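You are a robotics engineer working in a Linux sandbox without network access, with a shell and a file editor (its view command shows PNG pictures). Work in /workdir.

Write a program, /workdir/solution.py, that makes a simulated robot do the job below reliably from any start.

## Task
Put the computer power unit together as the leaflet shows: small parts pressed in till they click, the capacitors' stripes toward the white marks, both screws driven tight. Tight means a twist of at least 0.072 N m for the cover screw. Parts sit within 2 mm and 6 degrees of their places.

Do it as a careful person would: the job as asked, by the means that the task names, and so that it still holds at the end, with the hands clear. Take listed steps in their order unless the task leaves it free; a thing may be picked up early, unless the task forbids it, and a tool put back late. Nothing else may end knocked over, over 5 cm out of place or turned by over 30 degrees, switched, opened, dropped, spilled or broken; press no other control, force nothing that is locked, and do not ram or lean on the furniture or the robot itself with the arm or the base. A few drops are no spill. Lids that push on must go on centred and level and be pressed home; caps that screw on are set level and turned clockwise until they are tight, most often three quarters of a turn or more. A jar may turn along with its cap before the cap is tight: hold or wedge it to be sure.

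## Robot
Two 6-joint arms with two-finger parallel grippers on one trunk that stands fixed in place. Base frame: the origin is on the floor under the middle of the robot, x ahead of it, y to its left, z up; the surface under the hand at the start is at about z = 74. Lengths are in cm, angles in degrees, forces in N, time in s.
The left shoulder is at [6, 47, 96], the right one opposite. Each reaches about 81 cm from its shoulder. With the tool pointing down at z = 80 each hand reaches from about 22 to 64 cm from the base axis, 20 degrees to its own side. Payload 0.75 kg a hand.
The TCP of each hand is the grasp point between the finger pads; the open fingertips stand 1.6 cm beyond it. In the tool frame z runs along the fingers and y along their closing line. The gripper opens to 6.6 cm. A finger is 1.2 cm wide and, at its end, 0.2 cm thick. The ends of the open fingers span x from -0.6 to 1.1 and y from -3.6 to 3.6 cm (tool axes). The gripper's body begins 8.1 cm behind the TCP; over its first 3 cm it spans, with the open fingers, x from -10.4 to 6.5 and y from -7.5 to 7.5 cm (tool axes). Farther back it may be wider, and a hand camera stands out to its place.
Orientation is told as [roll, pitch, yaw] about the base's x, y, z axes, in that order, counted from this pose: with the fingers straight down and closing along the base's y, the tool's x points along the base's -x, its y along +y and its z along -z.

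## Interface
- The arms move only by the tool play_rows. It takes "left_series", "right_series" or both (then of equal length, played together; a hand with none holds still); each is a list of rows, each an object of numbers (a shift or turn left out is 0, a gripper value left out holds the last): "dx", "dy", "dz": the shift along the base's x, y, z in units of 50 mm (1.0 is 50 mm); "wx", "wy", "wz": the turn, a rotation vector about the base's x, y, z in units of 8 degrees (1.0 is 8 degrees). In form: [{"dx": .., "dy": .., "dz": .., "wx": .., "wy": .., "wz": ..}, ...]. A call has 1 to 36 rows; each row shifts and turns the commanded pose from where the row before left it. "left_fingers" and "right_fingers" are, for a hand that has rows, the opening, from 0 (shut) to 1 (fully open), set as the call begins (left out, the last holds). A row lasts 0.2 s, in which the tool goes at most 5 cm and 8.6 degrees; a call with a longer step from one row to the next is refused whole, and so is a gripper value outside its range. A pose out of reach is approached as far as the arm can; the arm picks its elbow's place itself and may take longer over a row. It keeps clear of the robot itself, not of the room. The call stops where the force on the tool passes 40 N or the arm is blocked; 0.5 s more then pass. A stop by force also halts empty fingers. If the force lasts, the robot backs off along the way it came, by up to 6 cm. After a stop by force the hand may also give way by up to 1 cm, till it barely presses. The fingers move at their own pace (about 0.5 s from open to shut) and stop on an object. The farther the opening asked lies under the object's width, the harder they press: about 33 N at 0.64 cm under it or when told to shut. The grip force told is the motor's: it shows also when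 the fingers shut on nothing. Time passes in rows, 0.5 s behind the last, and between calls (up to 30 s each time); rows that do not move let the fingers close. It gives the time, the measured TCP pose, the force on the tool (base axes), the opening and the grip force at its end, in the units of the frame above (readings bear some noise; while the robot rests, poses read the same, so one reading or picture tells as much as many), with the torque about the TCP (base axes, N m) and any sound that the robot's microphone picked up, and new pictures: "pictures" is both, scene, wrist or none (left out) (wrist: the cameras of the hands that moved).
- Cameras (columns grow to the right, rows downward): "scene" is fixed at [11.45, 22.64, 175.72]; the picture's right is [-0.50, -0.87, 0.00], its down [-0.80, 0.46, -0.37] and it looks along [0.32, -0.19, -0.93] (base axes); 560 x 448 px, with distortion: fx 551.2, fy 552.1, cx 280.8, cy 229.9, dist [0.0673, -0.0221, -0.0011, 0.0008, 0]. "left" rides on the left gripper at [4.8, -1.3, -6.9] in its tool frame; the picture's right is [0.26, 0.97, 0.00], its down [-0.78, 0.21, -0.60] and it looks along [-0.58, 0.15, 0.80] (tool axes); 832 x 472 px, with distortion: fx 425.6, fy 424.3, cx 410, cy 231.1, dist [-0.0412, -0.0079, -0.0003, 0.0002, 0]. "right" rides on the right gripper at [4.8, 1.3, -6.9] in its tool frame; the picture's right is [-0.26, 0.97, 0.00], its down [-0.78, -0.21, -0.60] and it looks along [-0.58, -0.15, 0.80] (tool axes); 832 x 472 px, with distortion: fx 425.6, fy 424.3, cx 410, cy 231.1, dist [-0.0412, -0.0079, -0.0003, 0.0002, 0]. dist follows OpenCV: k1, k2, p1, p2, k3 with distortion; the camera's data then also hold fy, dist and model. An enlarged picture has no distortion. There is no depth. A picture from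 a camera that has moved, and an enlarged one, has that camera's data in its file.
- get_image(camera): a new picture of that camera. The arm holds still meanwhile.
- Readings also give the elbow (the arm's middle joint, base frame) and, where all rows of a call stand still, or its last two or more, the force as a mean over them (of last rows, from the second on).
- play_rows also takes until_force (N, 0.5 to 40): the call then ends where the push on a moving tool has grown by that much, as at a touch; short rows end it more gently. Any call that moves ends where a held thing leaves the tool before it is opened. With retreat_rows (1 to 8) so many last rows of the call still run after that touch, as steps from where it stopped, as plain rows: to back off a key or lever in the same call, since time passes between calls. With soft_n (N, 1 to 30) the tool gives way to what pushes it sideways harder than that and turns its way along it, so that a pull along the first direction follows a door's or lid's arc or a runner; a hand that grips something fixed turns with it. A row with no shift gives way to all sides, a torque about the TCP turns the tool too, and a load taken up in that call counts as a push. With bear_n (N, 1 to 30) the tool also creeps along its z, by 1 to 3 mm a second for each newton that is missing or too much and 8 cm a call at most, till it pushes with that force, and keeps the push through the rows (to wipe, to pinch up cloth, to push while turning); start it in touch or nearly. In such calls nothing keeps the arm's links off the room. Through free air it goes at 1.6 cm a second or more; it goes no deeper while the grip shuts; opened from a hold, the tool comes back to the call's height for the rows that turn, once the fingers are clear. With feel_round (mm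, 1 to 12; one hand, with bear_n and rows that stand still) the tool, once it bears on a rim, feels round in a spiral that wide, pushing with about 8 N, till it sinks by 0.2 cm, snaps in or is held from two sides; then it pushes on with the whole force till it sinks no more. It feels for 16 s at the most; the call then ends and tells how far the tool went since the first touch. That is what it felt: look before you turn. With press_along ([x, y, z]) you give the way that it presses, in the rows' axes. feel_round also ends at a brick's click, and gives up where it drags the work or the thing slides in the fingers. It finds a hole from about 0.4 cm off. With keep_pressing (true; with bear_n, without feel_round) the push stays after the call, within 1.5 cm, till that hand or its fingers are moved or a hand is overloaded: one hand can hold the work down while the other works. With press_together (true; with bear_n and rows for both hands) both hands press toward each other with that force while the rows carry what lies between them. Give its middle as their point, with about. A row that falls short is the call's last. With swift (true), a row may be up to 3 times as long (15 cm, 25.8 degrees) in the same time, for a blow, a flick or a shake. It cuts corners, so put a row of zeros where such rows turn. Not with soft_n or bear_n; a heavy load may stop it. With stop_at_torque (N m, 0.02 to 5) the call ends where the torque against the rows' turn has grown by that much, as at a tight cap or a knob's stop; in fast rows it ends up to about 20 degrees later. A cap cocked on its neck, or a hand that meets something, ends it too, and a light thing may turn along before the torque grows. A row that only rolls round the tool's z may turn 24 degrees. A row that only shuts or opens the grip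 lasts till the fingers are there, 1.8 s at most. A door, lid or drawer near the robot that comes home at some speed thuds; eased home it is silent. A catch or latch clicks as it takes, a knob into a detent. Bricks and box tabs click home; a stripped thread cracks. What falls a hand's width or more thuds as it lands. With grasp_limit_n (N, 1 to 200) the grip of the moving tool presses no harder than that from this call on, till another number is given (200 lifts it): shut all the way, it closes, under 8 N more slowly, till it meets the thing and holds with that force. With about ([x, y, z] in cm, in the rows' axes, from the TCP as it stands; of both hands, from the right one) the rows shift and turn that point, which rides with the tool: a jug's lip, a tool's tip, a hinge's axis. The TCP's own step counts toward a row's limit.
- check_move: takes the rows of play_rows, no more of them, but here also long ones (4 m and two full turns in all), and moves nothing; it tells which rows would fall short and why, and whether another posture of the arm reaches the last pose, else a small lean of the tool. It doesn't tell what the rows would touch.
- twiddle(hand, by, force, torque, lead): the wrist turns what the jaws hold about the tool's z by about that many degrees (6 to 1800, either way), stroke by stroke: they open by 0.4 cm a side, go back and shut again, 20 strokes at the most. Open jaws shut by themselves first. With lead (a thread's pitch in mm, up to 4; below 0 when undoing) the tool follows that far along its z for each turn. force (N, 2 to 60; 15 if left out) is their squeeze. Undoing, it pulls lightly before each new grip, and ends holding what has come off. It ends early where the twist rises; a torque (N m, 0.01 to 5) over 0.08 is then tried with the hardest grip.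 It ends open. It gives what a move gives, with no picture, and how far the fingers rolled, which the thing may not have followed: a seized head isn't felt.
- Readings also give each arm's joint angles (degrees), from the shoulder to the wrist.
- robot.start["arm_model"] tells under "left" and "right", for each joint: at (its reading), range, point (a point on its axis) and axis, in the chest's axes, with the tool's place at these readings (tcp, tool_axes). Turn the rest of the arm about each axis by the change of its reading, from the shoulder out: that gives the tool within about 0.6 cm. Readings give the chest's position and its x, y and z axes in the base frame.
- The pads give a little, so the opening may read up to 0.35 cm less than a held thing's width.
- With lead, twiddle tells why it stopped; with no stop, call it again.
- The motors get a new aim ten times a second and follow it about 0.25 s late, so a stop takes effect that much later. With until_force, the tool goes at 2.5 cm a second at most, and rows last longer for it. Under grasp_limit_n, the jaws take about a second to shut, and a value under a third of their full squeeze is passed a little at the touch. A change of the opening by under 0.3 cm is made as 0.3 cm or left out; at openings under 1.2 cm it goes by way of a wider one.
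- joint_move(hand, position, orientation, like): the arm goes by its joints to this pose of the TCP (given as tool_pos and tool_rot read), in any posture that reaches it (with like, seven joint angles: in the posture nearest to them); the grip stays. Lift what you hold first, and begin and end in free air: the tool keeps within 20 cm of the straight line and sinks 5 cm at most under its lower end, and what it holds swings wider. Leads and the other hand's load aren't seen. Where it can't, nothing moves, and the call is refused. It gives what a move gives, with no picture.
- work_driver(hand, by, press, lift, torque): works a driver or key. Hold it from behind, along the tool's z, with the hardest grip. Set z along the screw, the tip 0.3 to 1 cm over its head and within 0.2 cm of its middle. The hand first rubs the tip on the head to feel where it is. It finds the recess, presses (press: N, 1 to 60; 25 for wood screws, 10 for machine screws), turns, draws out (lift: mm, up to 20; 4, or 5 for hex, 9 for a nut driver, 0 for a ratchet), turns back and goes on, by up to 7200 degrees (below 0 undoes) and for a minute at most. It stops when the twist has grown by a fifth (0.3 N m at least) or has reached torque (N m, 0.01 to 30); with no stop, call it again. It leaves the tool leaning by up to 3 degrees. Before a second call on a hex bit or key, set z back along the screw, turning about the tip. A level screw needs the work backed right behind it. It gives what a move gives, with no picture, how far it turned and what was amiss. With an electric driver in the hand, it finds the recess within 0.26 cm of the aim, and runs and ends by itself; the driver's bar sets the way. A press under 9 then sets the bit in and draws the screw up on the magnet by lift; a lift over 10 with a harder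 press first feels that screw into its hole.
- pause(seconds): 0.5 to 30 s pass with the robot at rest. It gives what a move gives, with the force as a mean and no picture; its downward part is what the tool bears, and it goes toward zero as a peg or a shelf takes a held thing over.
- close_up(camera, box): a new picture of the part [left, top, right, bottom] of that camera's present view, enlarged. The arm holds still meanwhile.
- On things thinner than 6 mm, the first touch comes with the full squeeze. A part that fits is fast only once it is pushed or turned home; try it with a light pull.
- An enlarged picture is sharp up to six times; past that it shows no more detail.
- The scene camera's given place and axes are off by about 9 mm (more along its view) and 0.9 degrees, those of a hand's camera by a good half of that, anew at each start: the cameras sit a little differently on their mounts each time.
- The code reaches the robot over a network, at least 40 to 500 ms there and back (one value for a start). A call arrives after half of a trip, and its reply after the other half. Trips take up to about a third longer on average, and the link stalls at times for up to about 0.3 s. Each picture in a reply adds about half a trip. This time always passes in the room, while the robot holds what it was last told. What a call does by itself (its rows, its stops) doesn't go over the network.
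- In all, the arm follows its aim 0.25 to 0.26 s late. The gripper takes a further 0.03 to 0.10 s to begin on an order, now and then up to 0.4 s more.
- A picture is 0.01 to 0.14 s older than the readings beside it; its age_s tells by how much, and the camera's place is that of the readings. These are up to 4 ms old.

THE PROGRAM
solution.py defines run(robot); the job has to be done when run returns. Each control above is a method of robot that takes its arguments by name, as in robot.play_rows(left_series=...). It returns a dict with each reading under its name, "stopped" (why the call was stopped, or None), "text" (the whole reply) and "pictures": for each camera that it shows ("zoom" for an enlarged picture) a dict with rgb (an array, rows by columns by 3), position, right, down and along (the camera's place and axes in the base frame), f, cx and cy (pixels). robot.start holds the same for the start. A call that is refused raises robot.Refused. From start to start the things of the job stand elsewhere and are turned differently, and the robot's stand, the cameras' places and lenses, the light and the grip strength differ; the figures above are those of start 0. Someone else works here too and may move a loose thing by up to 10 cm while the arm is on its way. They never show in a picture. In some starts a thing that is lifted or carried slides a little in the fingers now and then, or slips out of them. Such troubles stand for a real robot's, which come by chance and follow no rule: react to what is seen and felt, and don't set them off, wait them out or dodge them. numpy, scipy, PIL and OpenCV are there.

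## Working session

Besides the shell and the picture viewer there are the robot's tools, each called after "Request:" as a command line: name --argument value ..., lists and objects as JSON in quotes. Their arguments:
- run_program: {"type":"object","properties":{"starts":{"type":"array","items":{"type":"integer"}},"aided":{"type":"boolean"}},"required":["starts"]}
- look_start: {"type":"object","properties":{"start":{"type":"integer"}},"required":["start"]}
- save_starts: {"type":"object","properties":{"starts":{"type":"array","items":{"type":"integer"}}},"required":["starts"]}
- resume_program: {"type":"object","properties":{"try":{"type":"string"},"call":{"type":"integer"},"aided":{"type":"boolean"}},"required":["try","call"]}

Start 0 reads:
time: 0.0
left_tool_pos: [31.0, 17.02, 104.79]
left_tool_rot: [0.9, 0.9, -0.2]
left_force: [0.0, 0.2, 0.4]
left_moment: [-0.04, -0.02, 0.0]
left_gripper_width: 6.6
left_finger_force: 0.1
left_joint angles: [50.1, 6.8, 0.0, 83.8, 0.1, 90.6, 49.9]
left_elbow: [12.09, 39.7, 125.11]
right_tool_pos: [33.6, -10.73, 97.97]
right_tool_rot: [-0.9, 0.6, 0.3]
right_force: [1.1, -0.1, -0.3]
right_moment: [-0.01, 0.04, -0.01]
right_gripper_width: 6.6
right_finger_force: 0.0
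right_joint angles: [52.8, 20.8, 0.0, 76.9, 0.0, 83.4, 52.5]
right_elbow: [15.79, -34.09, 121.91]
chest position: [-0.01, 0.02, 96.01]
chest axes: [[1.0, -0.0002, 0.0], [0.0002, 1.0, 0.0], [0.0, 0.0, 1.0]]
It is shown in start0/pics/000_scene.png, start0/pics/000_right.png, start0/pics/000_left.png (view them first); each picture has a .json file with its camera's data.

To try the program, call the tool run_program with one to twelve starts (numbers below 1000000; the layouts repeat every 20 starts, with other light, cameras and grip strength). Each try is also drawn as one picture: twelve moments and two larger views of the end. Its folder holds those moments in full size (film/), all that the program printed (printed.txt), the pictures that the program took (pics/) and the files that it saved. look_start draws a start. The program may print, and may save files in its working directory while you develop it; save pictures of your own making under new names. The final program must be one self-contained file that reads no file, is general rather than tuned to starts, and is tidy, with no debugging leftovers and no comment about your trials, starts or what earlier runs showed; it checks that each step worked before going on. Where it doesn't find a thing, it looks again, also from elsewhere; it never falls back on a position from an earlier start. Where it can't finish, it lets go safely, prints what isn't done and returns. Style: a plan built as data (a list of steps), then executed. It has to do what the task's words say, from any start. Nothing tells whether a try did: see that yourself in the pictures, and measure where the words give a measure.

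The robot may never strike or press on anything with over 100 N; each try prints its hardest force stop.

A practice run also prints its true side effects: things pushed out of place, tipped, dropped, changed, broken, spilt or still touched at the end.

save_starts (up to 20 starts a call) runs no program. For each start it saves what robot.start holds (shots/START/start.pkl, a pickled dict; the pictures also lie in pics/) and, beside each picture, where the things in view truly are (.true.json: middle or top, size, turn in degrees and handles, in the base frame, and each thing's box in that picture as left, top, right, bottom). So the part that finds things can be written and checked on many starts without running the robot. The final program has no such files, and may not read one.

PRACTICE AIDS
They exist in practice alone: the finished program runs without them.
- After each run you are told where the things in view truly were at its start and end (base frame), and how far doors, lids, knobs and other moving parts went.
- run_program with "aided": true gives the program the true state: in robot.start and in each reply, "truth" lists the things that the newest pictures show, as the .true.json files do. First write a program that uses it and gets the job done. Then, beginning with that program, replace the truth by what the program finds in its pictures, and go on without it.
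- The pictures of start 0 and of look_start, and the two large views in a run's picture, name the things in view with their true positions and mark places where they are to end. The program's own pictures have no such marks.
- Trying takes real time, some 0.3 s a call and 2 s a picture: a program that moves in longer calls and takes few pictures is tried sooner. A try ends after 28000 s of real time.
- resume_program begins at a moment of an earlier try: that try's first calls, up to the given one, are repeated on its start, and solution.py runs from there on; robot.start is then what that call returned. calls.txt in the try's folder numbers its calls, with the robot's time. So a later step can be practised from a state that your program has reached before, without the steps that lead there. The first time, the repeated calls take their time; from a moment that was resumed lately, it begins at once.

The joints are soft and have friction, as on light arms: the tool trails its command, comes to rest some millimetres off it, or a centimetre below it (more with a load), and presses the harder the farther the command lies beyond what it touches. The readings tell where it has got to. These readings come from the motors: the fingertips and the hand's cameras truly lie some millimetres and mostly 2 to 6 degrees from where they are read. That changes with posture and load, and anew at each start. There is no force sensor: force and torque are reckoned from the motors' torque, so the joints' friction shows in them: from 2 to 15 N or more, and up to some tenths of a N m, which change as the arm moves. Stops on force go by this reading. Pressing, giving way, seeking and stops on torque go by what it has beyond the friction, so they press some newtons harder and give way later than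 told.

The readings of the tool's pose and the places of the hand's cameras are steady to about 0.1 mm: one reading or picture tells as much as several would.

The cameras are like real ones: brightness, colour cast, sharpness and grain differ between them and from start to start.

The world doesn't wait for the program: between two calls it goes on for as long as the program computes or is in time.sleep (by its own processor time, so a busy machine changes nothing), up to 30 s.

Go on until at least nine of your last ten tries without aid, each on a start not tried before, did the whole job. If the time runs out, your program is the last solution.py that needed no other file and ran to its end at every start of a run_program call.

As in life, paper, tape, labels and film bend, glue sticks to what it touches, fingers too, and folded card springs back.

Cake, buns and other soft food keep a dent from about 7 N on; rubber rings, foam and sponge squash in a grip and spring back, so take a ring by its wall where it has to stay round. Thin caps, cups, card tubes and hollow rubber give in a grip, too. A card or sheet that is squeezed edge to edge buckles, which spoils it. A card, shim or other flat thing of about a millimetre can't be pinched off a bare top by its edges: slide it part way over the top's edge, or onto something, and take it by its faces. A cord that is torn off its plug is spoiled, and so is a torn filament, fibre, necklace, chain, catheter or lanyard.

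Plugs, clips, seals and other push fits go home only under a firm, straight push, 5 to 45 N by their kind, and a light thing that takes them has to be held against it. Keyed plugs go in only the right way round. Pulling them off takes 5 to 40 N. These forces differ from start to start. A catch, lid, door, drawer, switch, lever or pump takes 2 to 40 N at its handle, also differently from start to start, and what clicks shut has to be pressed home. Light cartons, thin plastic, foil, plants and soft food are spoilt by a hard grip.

```bash
cd /workdir; ls -laR . | head -60; cat start0/pics/*.json; nproc; free -g; python3 -c "import cv2,scipy,numpy;print(cv2.__version__,scipy.__version__,numpy.__version__)"
```

```text
.:
total 16
drwxr-xr-x  4 agent agent 4096 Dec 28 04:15 .
drwxr-xr-x 22 root  root  4096 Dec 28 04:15 ..
drwxr-xr-x  2 agent agent 4096 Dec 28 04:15 pics
drwxr-xr-x  3 agent agent 4096 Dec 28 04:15 start0

./pics:
total 8
drwxr-xr-x 2 agent agent 4096 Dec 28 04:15 .
drwxr-xr-x 4 agent agent 4096 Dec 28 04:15 ..

./start0:
total 12
drwxr-xr-x 3 agent agent 4096 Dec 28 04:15 .
drwxr-xr-x 4 agent agent 4096 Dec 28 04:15 ..
drwxr-xr-x 2 agent agent 4096 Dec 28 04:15 pics

./start0/pics:
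total 1484
drwxr-xr-x 2 agent agent   4096 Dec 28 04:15 .
drwxr-xr-x 3 agent agent   4096 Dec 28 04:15 ..
-rw-r--r-- 1 agent agent    272 Jan  1  1970 000_left.json
-rw-r--r-- 1 agent agent 578025 Jan  1  1970 000_left.png
-rw-r--r-- 1 agent agent    276 Jan  1  1970 000_right.json
-rw-r--r-- 1 agent agent 513980 Jan  1  1970 000_right.png
-rw-r--r-- 1 agent agent    275 Jan  1  1970 000_scene.json
-rw-r--r-- 1 agent agent 401118 Jan  1  1970 000_scene.png
{"position": [26.3, 15.68, 111.75], "right": [-0.253, 0.9673, 0.019], "down": [0.7841, 0.1936, 0.5896], "along": [0.5666, 0.164, -0.8074], "f": 425.6, "cx": 410.0, "cy": 231.1, "fy": 424.3, "dist": [-0.0412, -0.0079, -0.0003, 0.0002, 0], "model": "radial", "age_s": 0.049}{"position": [28.91, -9.4, 104.91], "right": [0.251, 0.9679, -0.0168], "down": [0.7819, -0.1925, 0.5929], "along": [0.5707, -0.1619, -0.8051], "f": 425.6, "cx": 410.0, "cy": 231.1, "fy": 424.3, "dist": [-0.0412, -0.0079, -0.0003, 0.0002, 0], "model": "radial", "age_s": 0.041}{"position": [11.45, 22.64, 175.72], "right": [-0.5003, -0.8659, 0.0], "down": [-0.8032, 0.4641, -0.3734], "along": [0.3233, -0.1868, -0.9277], "f": 551.2, "cx": 280.8, "cy": 229.9, "fy": 552.1, "dist": [0.0673, -0.0221, -0.0011, 0.0008, 0], "model": "radial", "age_s": 0.03}2
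               total        used        free      shared  buff/cache   available
Mem:               3           0           3           0           0           3
Swap:              0           0           0
4.12.0 1.16.1 2.3.5
```

View /workdir/start0/pics/000_scene.png

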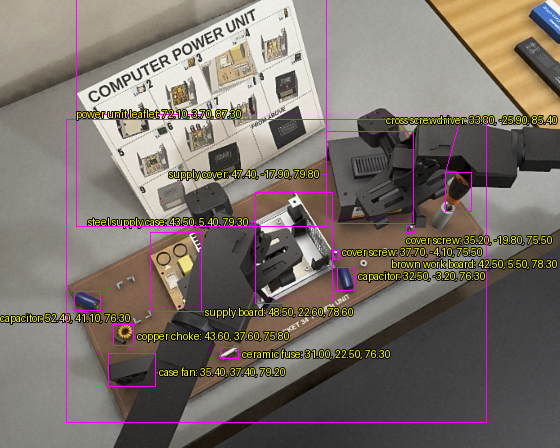

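View /workdir/start0/pics/000_right.png

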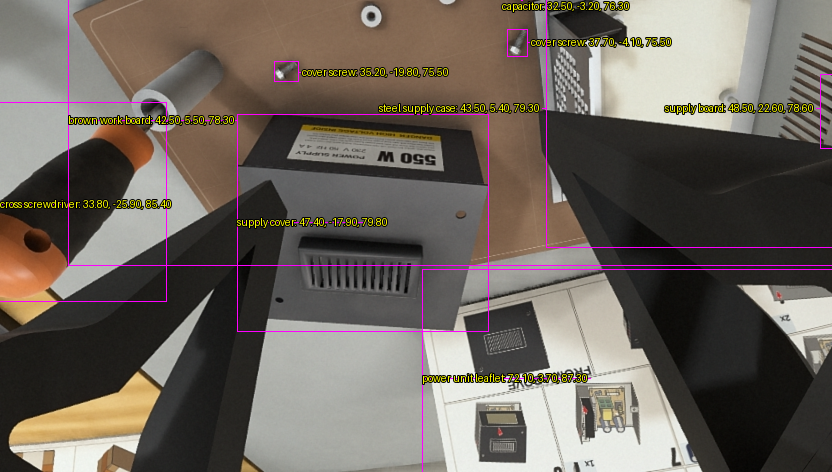

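View /workdir/start0/pics/000_left.png

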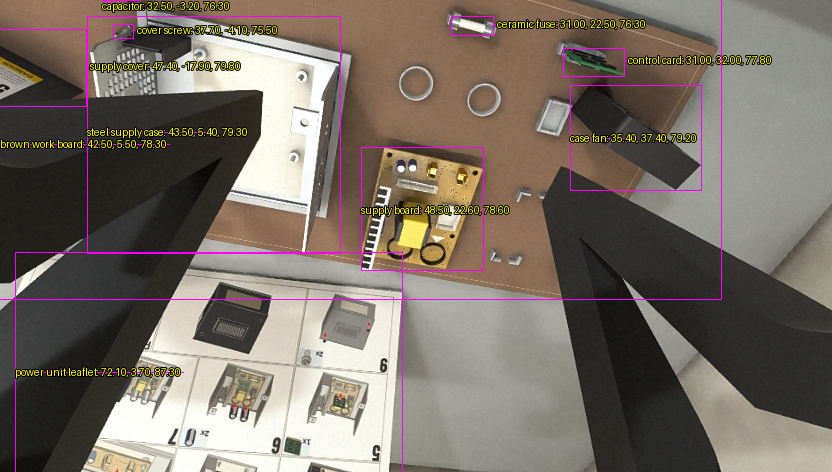

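Request:
save_starts --starts '[0,1,2,3,4,5,6,7,8,9,10,11,12,13,14,15,16,17,18,19]'

```text
shots/0: start.pkl, pics/000_scene.true.json, pics/000_right.true.json, pics/000_left.true.json
shots/1: start.pkl, pics/000_scene.true.json, pics/000_right.true.json, pics/000_left.true.json
shots/2: start.pkl, pics/000_scene.true.json, pics/000_right.true.json, pics/000_left.true.json
shots/3: start.pkl, pics/000_scene.true.json, pics/000_right.true.json, pics/000_left.true.json
shots/4: start.pkl, pics/000_scene.true.json, pics/000_right.true.json, pics/000_left.true.json
shots/5: start.pkl, pics/000_scene.true.json, pics/000_right.true.json, pics/000_left.true.json
shots/6: start.pkl, pics/000_scene.true.json, pics/000_right.true.json, pics/000_left.true.json
shots/7: start.pkl, pics/000_scene.true.json, pics/000_right.true.json, pics/000_left.true.json
shots/8: start.pkl, pics/000_scene.true.json, pics/000_right.true.json, pics/000_left.true.json
shots/9: start.pkl, pics/000_scene.true.json, pics/000_right.true.json, pics/000_left.true.json
shots/10: start.pkl, pics/000_scene.true.json, pics/000_right.true.json, pics/000_left.true.json
shots/11: start.pkl, pics/000_scene.true.json, pics/000_right.true.json, pics/000_left.true.json
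shots/12: start.pkl, pics/000_scene.true.json, pics/000_right.true.json, pics/000_left.true.json
shots/13: start.pkl, pics/000_scene.true.json, pics/000_right.true.json, pics/000_left.true.json
shots/14: start.pkl, pics/000_scene.true.json, pics/000_right.true.json, pics/000_left.true.json
shots/15: start.pkl, pics/000_scene.true.json, pics/000_right.true.json, pics/000_left.true.json
shots/16: start.pkl, pics/000_scene.true.json, pics/000_right.true.json, pics/000_left.true.json
shots/17: start.pkl, pics/000_scene.true.json, pics/000_right.true.json, pics/000_left.true.json
shots/18: start.pkl, pics/000_scene.true.json, pics/000_right.true.json, pics/000_left.true.json
shots/19: start.pkl, pics/000_scene.true.json, pics/000_right.true.json, pics/000_left.true.json
```

Request:
look_start --start 1

```text
time: 0.0
left_tool_pos: [31.78, 27.3, 110.99]
left_tool_rot: [0.7, 0.8, 0.0]
left_force: [0.7, 0.1, 0.0]
left_moment: [0.0, 0.0, -0.01]
left_gripper_width: 6.6
left_finger_force: 0.0
left_joint angles: [37.4, -5.3, 0.0, 86.5, 0.0, 99.8, 37.3]
left_elbow: [8.51, 45.1, 126.39]
right_tool_pos: [28.6, -2.99, 104.82]
right_tool_rot: [-1.2, 0.7, 0.5]
right_force: [0.0, -0.9, -0.8]
right_moment: [0.02, -0.05, 0.0]
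right_gripper_width: 6.6
right_finger_force: 0.0
right_joint angles: [62.8, 31.1, 0.0, 47.0, 0.1, 103.2, 62.2]
right_elbow: [15.41, -28.69, 118.6]
chest position: [0.02, -0.0, 96.01]
chest axes: [[1.0, 0.0, 0.0], [0.0, 1.0, 0.0], [0.0, 0.0, 1.0]]
pictures: runs/002_start1/pics/000_scene.png, runs/002_start1/pics/000_right.png, runs/002_start1/pics/000_left.png
```

View /workdir/runs/002_start1/pics/000_scene.png

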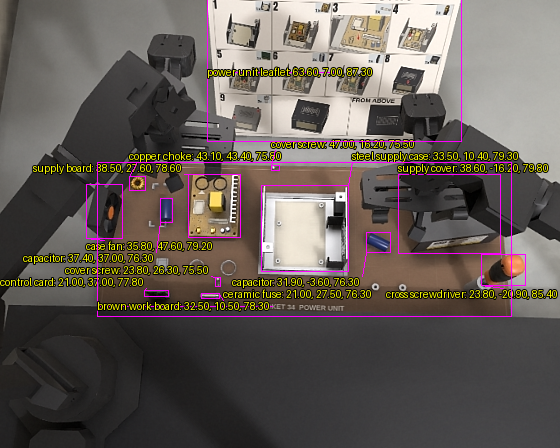

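```bash
cd /workdir; ls -R shots/0 runs; python3 -c "
import json
for c in ['scene','left','right']:
    print(c); d=json.load(open(f'shots/0/pics/000_{c}.true.json'))
    for t in (d if isinstance(d,list) else [d]): print(t)
import pickle
s=pickle.load(open('shots/0/start.pkl','rb'))
for k,v in s.items():
    if k!='pictures': print(k,':',v)
for k,v in s['pictures'].items(): print(k,{a:(b if a!='rgb' else b.shape) for a,b in v.items()})
"
```

```text
runs:
002_start1

runs/002_start1:
pics

runs/002_start1/pics:
000_left.json
000_left.png
000_right.json
000_right.png
000_scene.json
000_scene.png

shots/0:
pics
start.pkl

shots/0/pics:
000_left.json
000_left.png
000_left.true.json
000_right.json
000_right.png
000_right.true.json
000_scene.json
000_scene.png
000_scene.true.json
scene
{'time_s': 0.0, 'things': [{'name': 'supply board', 'centre': [48.5, 22.6, 78.6], 'size': [9.3, 12.4, 4.4], 'yaw': -90.0, 'tilt': 0, 'foot_top_z': [76.4, 80.8], 'box': [150, 232, 201, 311]}, {'name': 'case fan', 'centre': [35.4, 37.4, 79.2], 'size': [2.5, 8.0, 8.0], 'yaw': 164.0, 'tilt': 0, 'foot_top_z': [75.2, 83.2], 'box': [108, 353, 155, 386]}, {'name': 'supply cover', 'centre': [47.4, -17.9, 79.8], 'size': [15.7, 14.4, 9.2], 'yaw': 69.0, 'tilt': 0, 'foot_top_z': [75.2, 84.4], 'box': [326, 131, 413, 223]}, {'name': 'ceramic fuse', 'centre': [31.0, 22.5, 76.3], 'size': [3.2, 0.6, 0.6], 'yaw': -90.0, 'tilt': 0, 'foot_top_z': [76.0, 76.6], 'box': [220, 347, 238, 358]}, {'name': 'copper choke', 'centre': [43.6, 37.6, 75.8], 'size': [1.4, 2.7, 3.3], 'yaw': -58.0, 'tilt': 94, 'foot_top_z': [75.0, 76.6], 'box': [113, 324, 133, 345]}, {'name': 'control card', 'centre': [31.0, 32.0, 77.8], 'size': [3.6, 0.5, 4.6], 'yaw': -90.0, 'tilt': 0, 'foot_top_z': [75.5, 80.1]}, {'name': 'capacitor', 'centre':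 [32.5, -3.2, 76.3], 'size': [2.2, 2.1, 4.0], 'yaw': 76.0, 'tilt': 90, 'foot_top_z': [75.2, 77.3], 'box': [337, 267, 354, 290]}, {'name': 'capacitor', 'centre': [52.4, 41.1, 76.3], 'size': [2.2, 2.1, 4.0], 'yaw': -55.0, 'tilt': 90, 'foot_top_z': [75.2, 77.3], 'box': [74, 291, 100, 310]}, {'name': 'cover screw', 'centre': [37.7, -4.1, 75.5], 'size': [0.9, 0.9, 1.6], 'yaw': -167.0, 'tilt': 78, 'foot_top_z': [74.8, 76.3], 'box': [333, 250, 338, 259]}, {'name': 'cover screw', 'centre': [35.2, -19.8, 75.5], 'size': [0.9, 0.9, 1.6], 'yaw': 155.0, 'tilt': 78, 'foot_top_z': [74.8, 76.3], 'box': [406, 225, 414, 232]}, {'name': 'cross screwdriver', 'centre': [33.8, -25.9, 85.4], 'size': [20.4, 3.4, 3.1], 'yaw': -115.0, 'tilt': 87, 'foot_top_z': [75.1, 95.7], 'handles': [[33.9, -25.6, 91.1]], 'box': [445, 172, 471, 211]}, {'name': 'steel supply case', 'centre': [43.5, 5.4, 79.3], 'size': [15.2, 14.4, 8.3], 'yaw': -90.0, 'tilt': 0, 'foot_top_z': [75.2, 83.5], 'box': [255, 192, 332, 303]}, {'name': 'brown work board', 'centre': [42.5, 5.5, 78.3], 'size': [76.0, 30.0, 8.7], 'yaw': -90.0, 'tilt': 0, 'foot_top_z': [74.0, 82.7], 'box': [66, 119, 486, 422]}, {'name': 'power unit leaflet', 'centre': [72.1, 3.7, 87.3], 'size': [42.0, 19.3, 26.5], 'yaw': -86.0, 'tilt': 0, 'foot_top_z': [74.0, 100.5], 'box': [76, -2, 326, 226]}]}
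left
{'time_s': 0.0, 'things': [{'name': 'supply board', 'centre': [48.5, 22.6, 78.6], 'size': [9.3, 12.4, 4.4], 'yaw': -90.0, 'tilt': 0, 'foot_top_z': [76.4, 80.8], 'box': [361, 147, 483, 270]}, {'name': 'case fan', 'centre': [35.4, 37.4, 79.2], 'size': [2.5, 8.0, 8.0], 'yaw': 164.0, 'tilt': 0, 'foot_top_z': [75.2, 83.2], 'box': [570, 85, 701, 190]}, {'name': 'supply cover', 'centre': [47.4, -17.9, 79.8], 'size': [15.7, 14.4, 9.2], 'yaw': 69.0, 'tilt': 0, 'foot_top_z': [75.2, 84.4], 'box': [-24, 29, 86, 106]}, {'name': 'ceramic fuse', 'centre': [31.0, 22.5, 76.3], 'size': [3.2, 0.6, 0.6], 'yaw': -90.0, 'tilt': 0, 'foot_top_z': [76.0, 76.6], 'box': [451, 16, 493, 35]}, {'name': 'copper choke', 'centre': [43.6, 37.6, 75.8], 'size': [1.4, 2.7, 3.3], 'yaw': -58.0, 'tilt': 94, 'foot_top_z': [75.0, 76.6]}, {'name': 'control card', 'centre': [31.0, 32.0, 77.8], 'size': [3.6, 0.5, 4.6], 'yaw': -90.0, 'tilt': 0, 'foot_top_z': [75.5, 80.1], 'box': [563, 48, 624, 76]}, {'name': 'capacitor', 'centre': [32.5, -3.2, 76.3], 'size': [2.2, 2.1, 4.0], 'yaw': 76.0, 'tilt': 90, 'foot_top_z': [75.2, 77.3], 'box': [102, -22, 140, 0]}, {'name': 'capacitor', 'centre': [52.4, 41.1, 76.3], 'size': [2.2, 2.1, 4.0], 'yaw': -55.0, 'tilt': 90, 'foot_top_z': [75.2, 77.3]}, {'name': 'cover screw', 'centre': [37.7, -4.1, 75.5], 'size': [0.9, 0.9, 1.6], 'yaw': -167.0, 'tilt': 78, 'foot_top_z': [74.8, 76.3], 'box': [113, 24, 133, 38]}, {'name': 'cover screw', 'centre': [35.2, -19.8, 75.5], 'size': [0.9, 0.9, 1.6], 'yaw': 155.0, 'tilt': 78, 'foot_top_z': [74.8, 76.3]}, {'name': 'cross screwdriver', 'centre': [33.8, -25.9, 85.4], 'size': [20.4, 3.4, 3.1], 'yaw': -115.0, 'tilt': 87, 'foot_top_z': [75.1, 95.7], 'handles': [[33.9, -25.6, 91.1]]}, {'name': 'steel supply case', 'centre': [43.5, 5.4, 79.3], 'size':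 [15.2, 14.4, 8.3], 'yaw': -90.0, 'tilt': 0, 'foot_top_z': [75.2, 83.5], 'box': [87, 16, 340, 253]}, {'name': 'brown work board', 'centre': [42.5, 5.5, 78.3], 'size': [76.0, 30.0, 8.7], 'yaw': -90.0, 'tilt': 0, 'foot_top_z': [74.0, 82.7], 'box': [-26, -21, 721, 299]}, {'name': 'power unit leaflet', 'centre': [72.1, 3.7, 87.3], 'size': [42.0, 19.3, 26.5], 'yaw': -86.0, 'tilt': 0, 'foot_top_z': [74.0, 100.5], 'box': [15, 252, 402, 490]}]}
right
{'time_s': 0.0, 'things': [{'name': 'supply board', 'centre': [48.5, 22.6, 78.6], 'size': [9.3, 12.4, 4.4], 'yaw': -90.0, 'tilt': 0, 'foot_top_z': [76.4, 80.8], 'box': [820, 74, 846, 148]}, {'name': 'case fan', 'centre': [35.4, 37.4, 79.2], 'size': [2.5, 8.0, 8.0], 'yaw': 164.0, 'tilt': 0, 'foot_top_z': [75.2, 83.2]}, {'name': 'supply cover', 'centre': [47.4, -17.9, 79.8], 'size': [15.7, 14.4, 9.2], 'yaw': 69.0, 'tilt': 0, 'foot_top_z': [75.2, 84.4], 'box': [237, 114, 488, 331]}, {'name': 'ceramic fuse', 'centre': [31.0, 22.5, 76.3], 'size': [3.2, 0.6, 0.6], 'yaw': -90.0, 'tilt': 0, 'foot_top_z': [76.0, 76.6]}, {'name': 'copper choke', 'centre': [43.6, 37.6, 75.8], 'size': [1.4, 2.7, 3.3], 'yaw': -58.0, 'tilt': 94, 'foot_top_z': [75.0, 76.6]}, {'name': 'control card', 'centre': [31.0, 32.0, 77.8], 'size': [3.6, 0.5, 4.6], 'yaw': -90.0, 'tilt': 0, 'foot_top_z': [75.5, 80.1]}, {'name': 'capacitor', 'centre': [32.5, -3.2, 76.3], 'size': [2.2, 2.1, 4.0], 'yaw': 76.0, 'tilt': 90, 'foot_top_z': [75.2, 77.3], 'box': [502, -28, 542, -7]}, {'name': 'capacitor', 'centre': [52.4, 41.1, 76.3], 'size': [2.2, 2.1, 4.0], 'yaw': -55.0, 'tilt': 90, 'foot_top_z': [75.2, 77.3]}, {'name': 'cover screw', 'centre': [37.7, -4.1, 75.5], 'size': [0.9, 0.9, 1.6], 'yaw': -167.0, 'tilt': 78, 'foot_top_z': [74.8, 76.3], 'box': [507, 29, 527, 56]}, {'name': 'cover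 screw', 'centre': [35.2, -19.8, 75.5], 'size': [0.9, 0.9, 1.6], 'yaw': 155.0, 'tilt': 78, 'foot_top_z': [74.8, 76.3], 'box': [274, 61, 298, 81]}, {'name': 'cross screwdriver', 'centre': [33.8, -25.9, 85.4], 'size': [20.4, 3.4, 3.1], 'yaw': -115.0, 'tilt': 87, 'foot_top_z': [75.1, 95.7], 'handles': [[33.9, -25.6, 91.1]], 'box': [-26, 102, 166, 301]}, {'name': 'steel supply case', 'centre': [43.5, 5.4, 79.3], 'size': [15.2, 14.4, 8.3], 'yaw': -90.0, 'tilt': 0, 'foot_top_z': [75.2, 83.5], 'box': [546, -27, 847, 247]}, {'name': 'brown work board', 'centre': [42.5, 5.5, 78.3], 'size': [76.0, 30.0, 8.7], 'yaw': -90.0, 'tilt': 0, 'foot_top_z': [74.0, 82.7], 'box': [68, -19, 847, 265]}, {'name': 'power unit leaflet', 'centre': [72.1, 3.7, 87.3], 'size': [42.0, 19.3, 26.5], 'yaw': -86.0, 'tilt': 0, 'foot_top_z': [74.0, 100.5], 'box': [422, 269, 845, 490]}]}
stopped : None
text : time: 0.0
left_tool_pos: [31.0, 17.02, 104.79]
left_tool_rot: [0.9, 0.9, -0.2]
left_force: [0.0, 0.2, 0.4]
left_moment: [-0.04, -0.02, 0.0]
left_gripper_width: 6.6
left_finger_force: 0.1
left_joint angles: [50.1, 6.8, 0.0, 83.8, 0.1, 90.6, 49.9]
left_elbow: [12.09, 39.7, 125.11]
right_tool_pos: [33.6, -10.73, 97.97]
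right_tool_rot: [-0.9, 0.6, 0.3]
right_force: [1.1, -0.1, -0.3]
right_moment: [-0.01, 0.04, -0.01]
right_gripper_width: 6.6
right_finger_force: 0.0
right_joint angles: [52.8, 20.8, 0.0, 76.9, 0.0, 83.4, 52.5]
right_elbow: [15.79, -34.09, 121.91]
chest position: [-0.01, 0.02, 96.01]
chest axes: [[1.0, -0.0002, 0.0], [0.0002, 1.0, 0.0], [0.0, 0.0, 1.0]]
time : 0.0
left_tool_pos : [31.0, 17.02, 104.79]
left_tool_rot : [0.9, 0.9, -0.2]
left_force : [0.0, 0.2, 0.4]
left_moment : [-0.04, -0.02, 0.0]
left_gripper_width : 6.6
left_finger_force : 0.1
left_joint angles : [50.1, 6.8, 0.0, 83.8, 0.1, 90.6, 49.9]
left_elbow : [12.09, 39.7, 125.11]
right_tool_pos : [33.6, -10.73, 97.97]
right_tool_rot : [-0.9, 0.6, 0.3]
right_force : [1.1, -0.1, -0.3]
right_moment : [-0.01, 0.04, -0.01]
right_gripper_width : 6.6
right_finger_force : 0.0
right_joint angles : [52.8, 20.8, 0.0, 76.9, 0.0, 83.4, 52.5]
right_elbow : [15.79, -34.09, 121.91]
chest position : [-0.01, 0.02, 96.01]
chest axes : [[1.0, -0.0002, 0.0], [0.0002, 1.0, 0.0], [0.0, 0.0, 1.0]]
arm_model : {'left': {'at': [50.13, 6.8, 0.01, 83.82, 0.11, 90.65, 49.89], 'range': [[-175.0, 175.0], [-104.0, 70.0], [0.0, 0.0], [2.0, 178.0], [-175.0, 175.0], [-105.0, 126.0], [-175.0, 175.0]], 'point': [[6.0, 47.0, -4.81], [6.0, 47.0, 0.0], [6.0, 47.0, 0.0], [12.07, 39.74, 29.08], [24.89, 24.39, 28.87], [31.3, 16.71, 28.76], [31.13, 16.88, 18.29]], 'axis': [[0.0, 0.0, -1.0], [0.7675, 0.641, 0.0], [0.0, 0.0, 0.0], [0.7675, 0.641, 0.0], [-0.641, 0.7675, 0.0108], [0.7675, 0.6411, -0.0019], [0.0156, -0.0158, 0.9998]], 'slides': [False, False, False, False, False, False, False], 'tcp': [30.99, 17.03, 8.79], 'tool_axes': [[-0.9999, 0.0033, 0.0149], [0.0036, 0.9999, 0.0157], [-0.0148, 0.0158, -0.9998]]}, 'right': {'at': [52.76, 20.79, 0.0, 76.87, -0.02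, 83.42, 52.45], 'range': [[-175.0, 175.0], [-104.0, 70.0], [0.0, 0.0], [2.0, 178.0], [-175.0, 175.0], [-105.0, 126.0], [-175.0, 175.0]], 'point': [[6.0, -47.0, -4.8], [6.0, -47.0, 0.0], [6.0, -47.0, 0.0], [15.81, -34.09, 25.93], [27.81, -18.31, 23.26], [33.8, -10.42, 21.93], [33.69, -10.58, 11.46]], 'axis': [[0.0, 0.0, 1.0], [-0.7962, 0.6051, 0.0], [0.0, 0.0, 0.0], [-0.7962, 0.6051, 0.0], [0.5997, 0.789, -0.1334], [-0.7962, 0.6051, -0.0004], [-0.0112, -0.0153, -0.9998]], 'slides': [False, False, False, False, False, False, False], 'tcp': [33.59, -10.72, 1.96], 'tool_axes': [[-0.9999, -0.0046, 0.0104], [-0.0048, 0.9999, -0.0152], [-0.0104, -0.0153, -0.9998]]}}
scene {'position': array([ 11.45,  22.64, 175.72]), 'right': array([-0.5003, -0.8659,  0.    ]), 'down': array([-0.8032,  0.4641, -0.3734]), 'along': array([ 0.3233, -0.1868, -0.9277]), 'f': 551.2, 'cx': 280.8, 'cy': 229.9, 'fy': 552.1, 'dist': array([ 0.0673, -0.0221, -0.0011,  0.0008,  0.    ]), 'model': 'radial', 'age_s': 0.03, 'rgb': (448, 560, 3)}
right {'position': array([ 28.91,  -9.4 , 104.91]), 'right': array([ 0.251 ,  0.9679, -0.0168]), 'down': array([ 0.7819, -0.1925,  0.5929]), 'along': array([ 0.5707, -0.1619, -0.8051]), 'f': 425.6, 'cx': 410.0, 'cy': 231.1, 'fy': 424.3, 'dist': array([-0.0412, -0.0079, -0.0003,  0.0002,  0.    ]), 'model': 'radial', 'age_s': 0.041, 'rgb': (472, 832, 3)}
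left {'position': array([ 26.3 ,  15.68, 111.75]), 'right': array([-0.253 ,  0.9673,  0.019 ]), 'down': array([0.7841, 0.1936, 0.5896]), 'along': array([ 0.5666,  0.164 , -0.8074]), 'f': 425.6, 'cx': 410.0, 'cy': 231.1, 'fy': 424.3, 'dist': array([-0.0412, -0.0079, -0.0003,  0.0002,  0.    ]), 'model': 'radial', 'age_s': 0.049, 'rgb': (472, 832, 3)}
```

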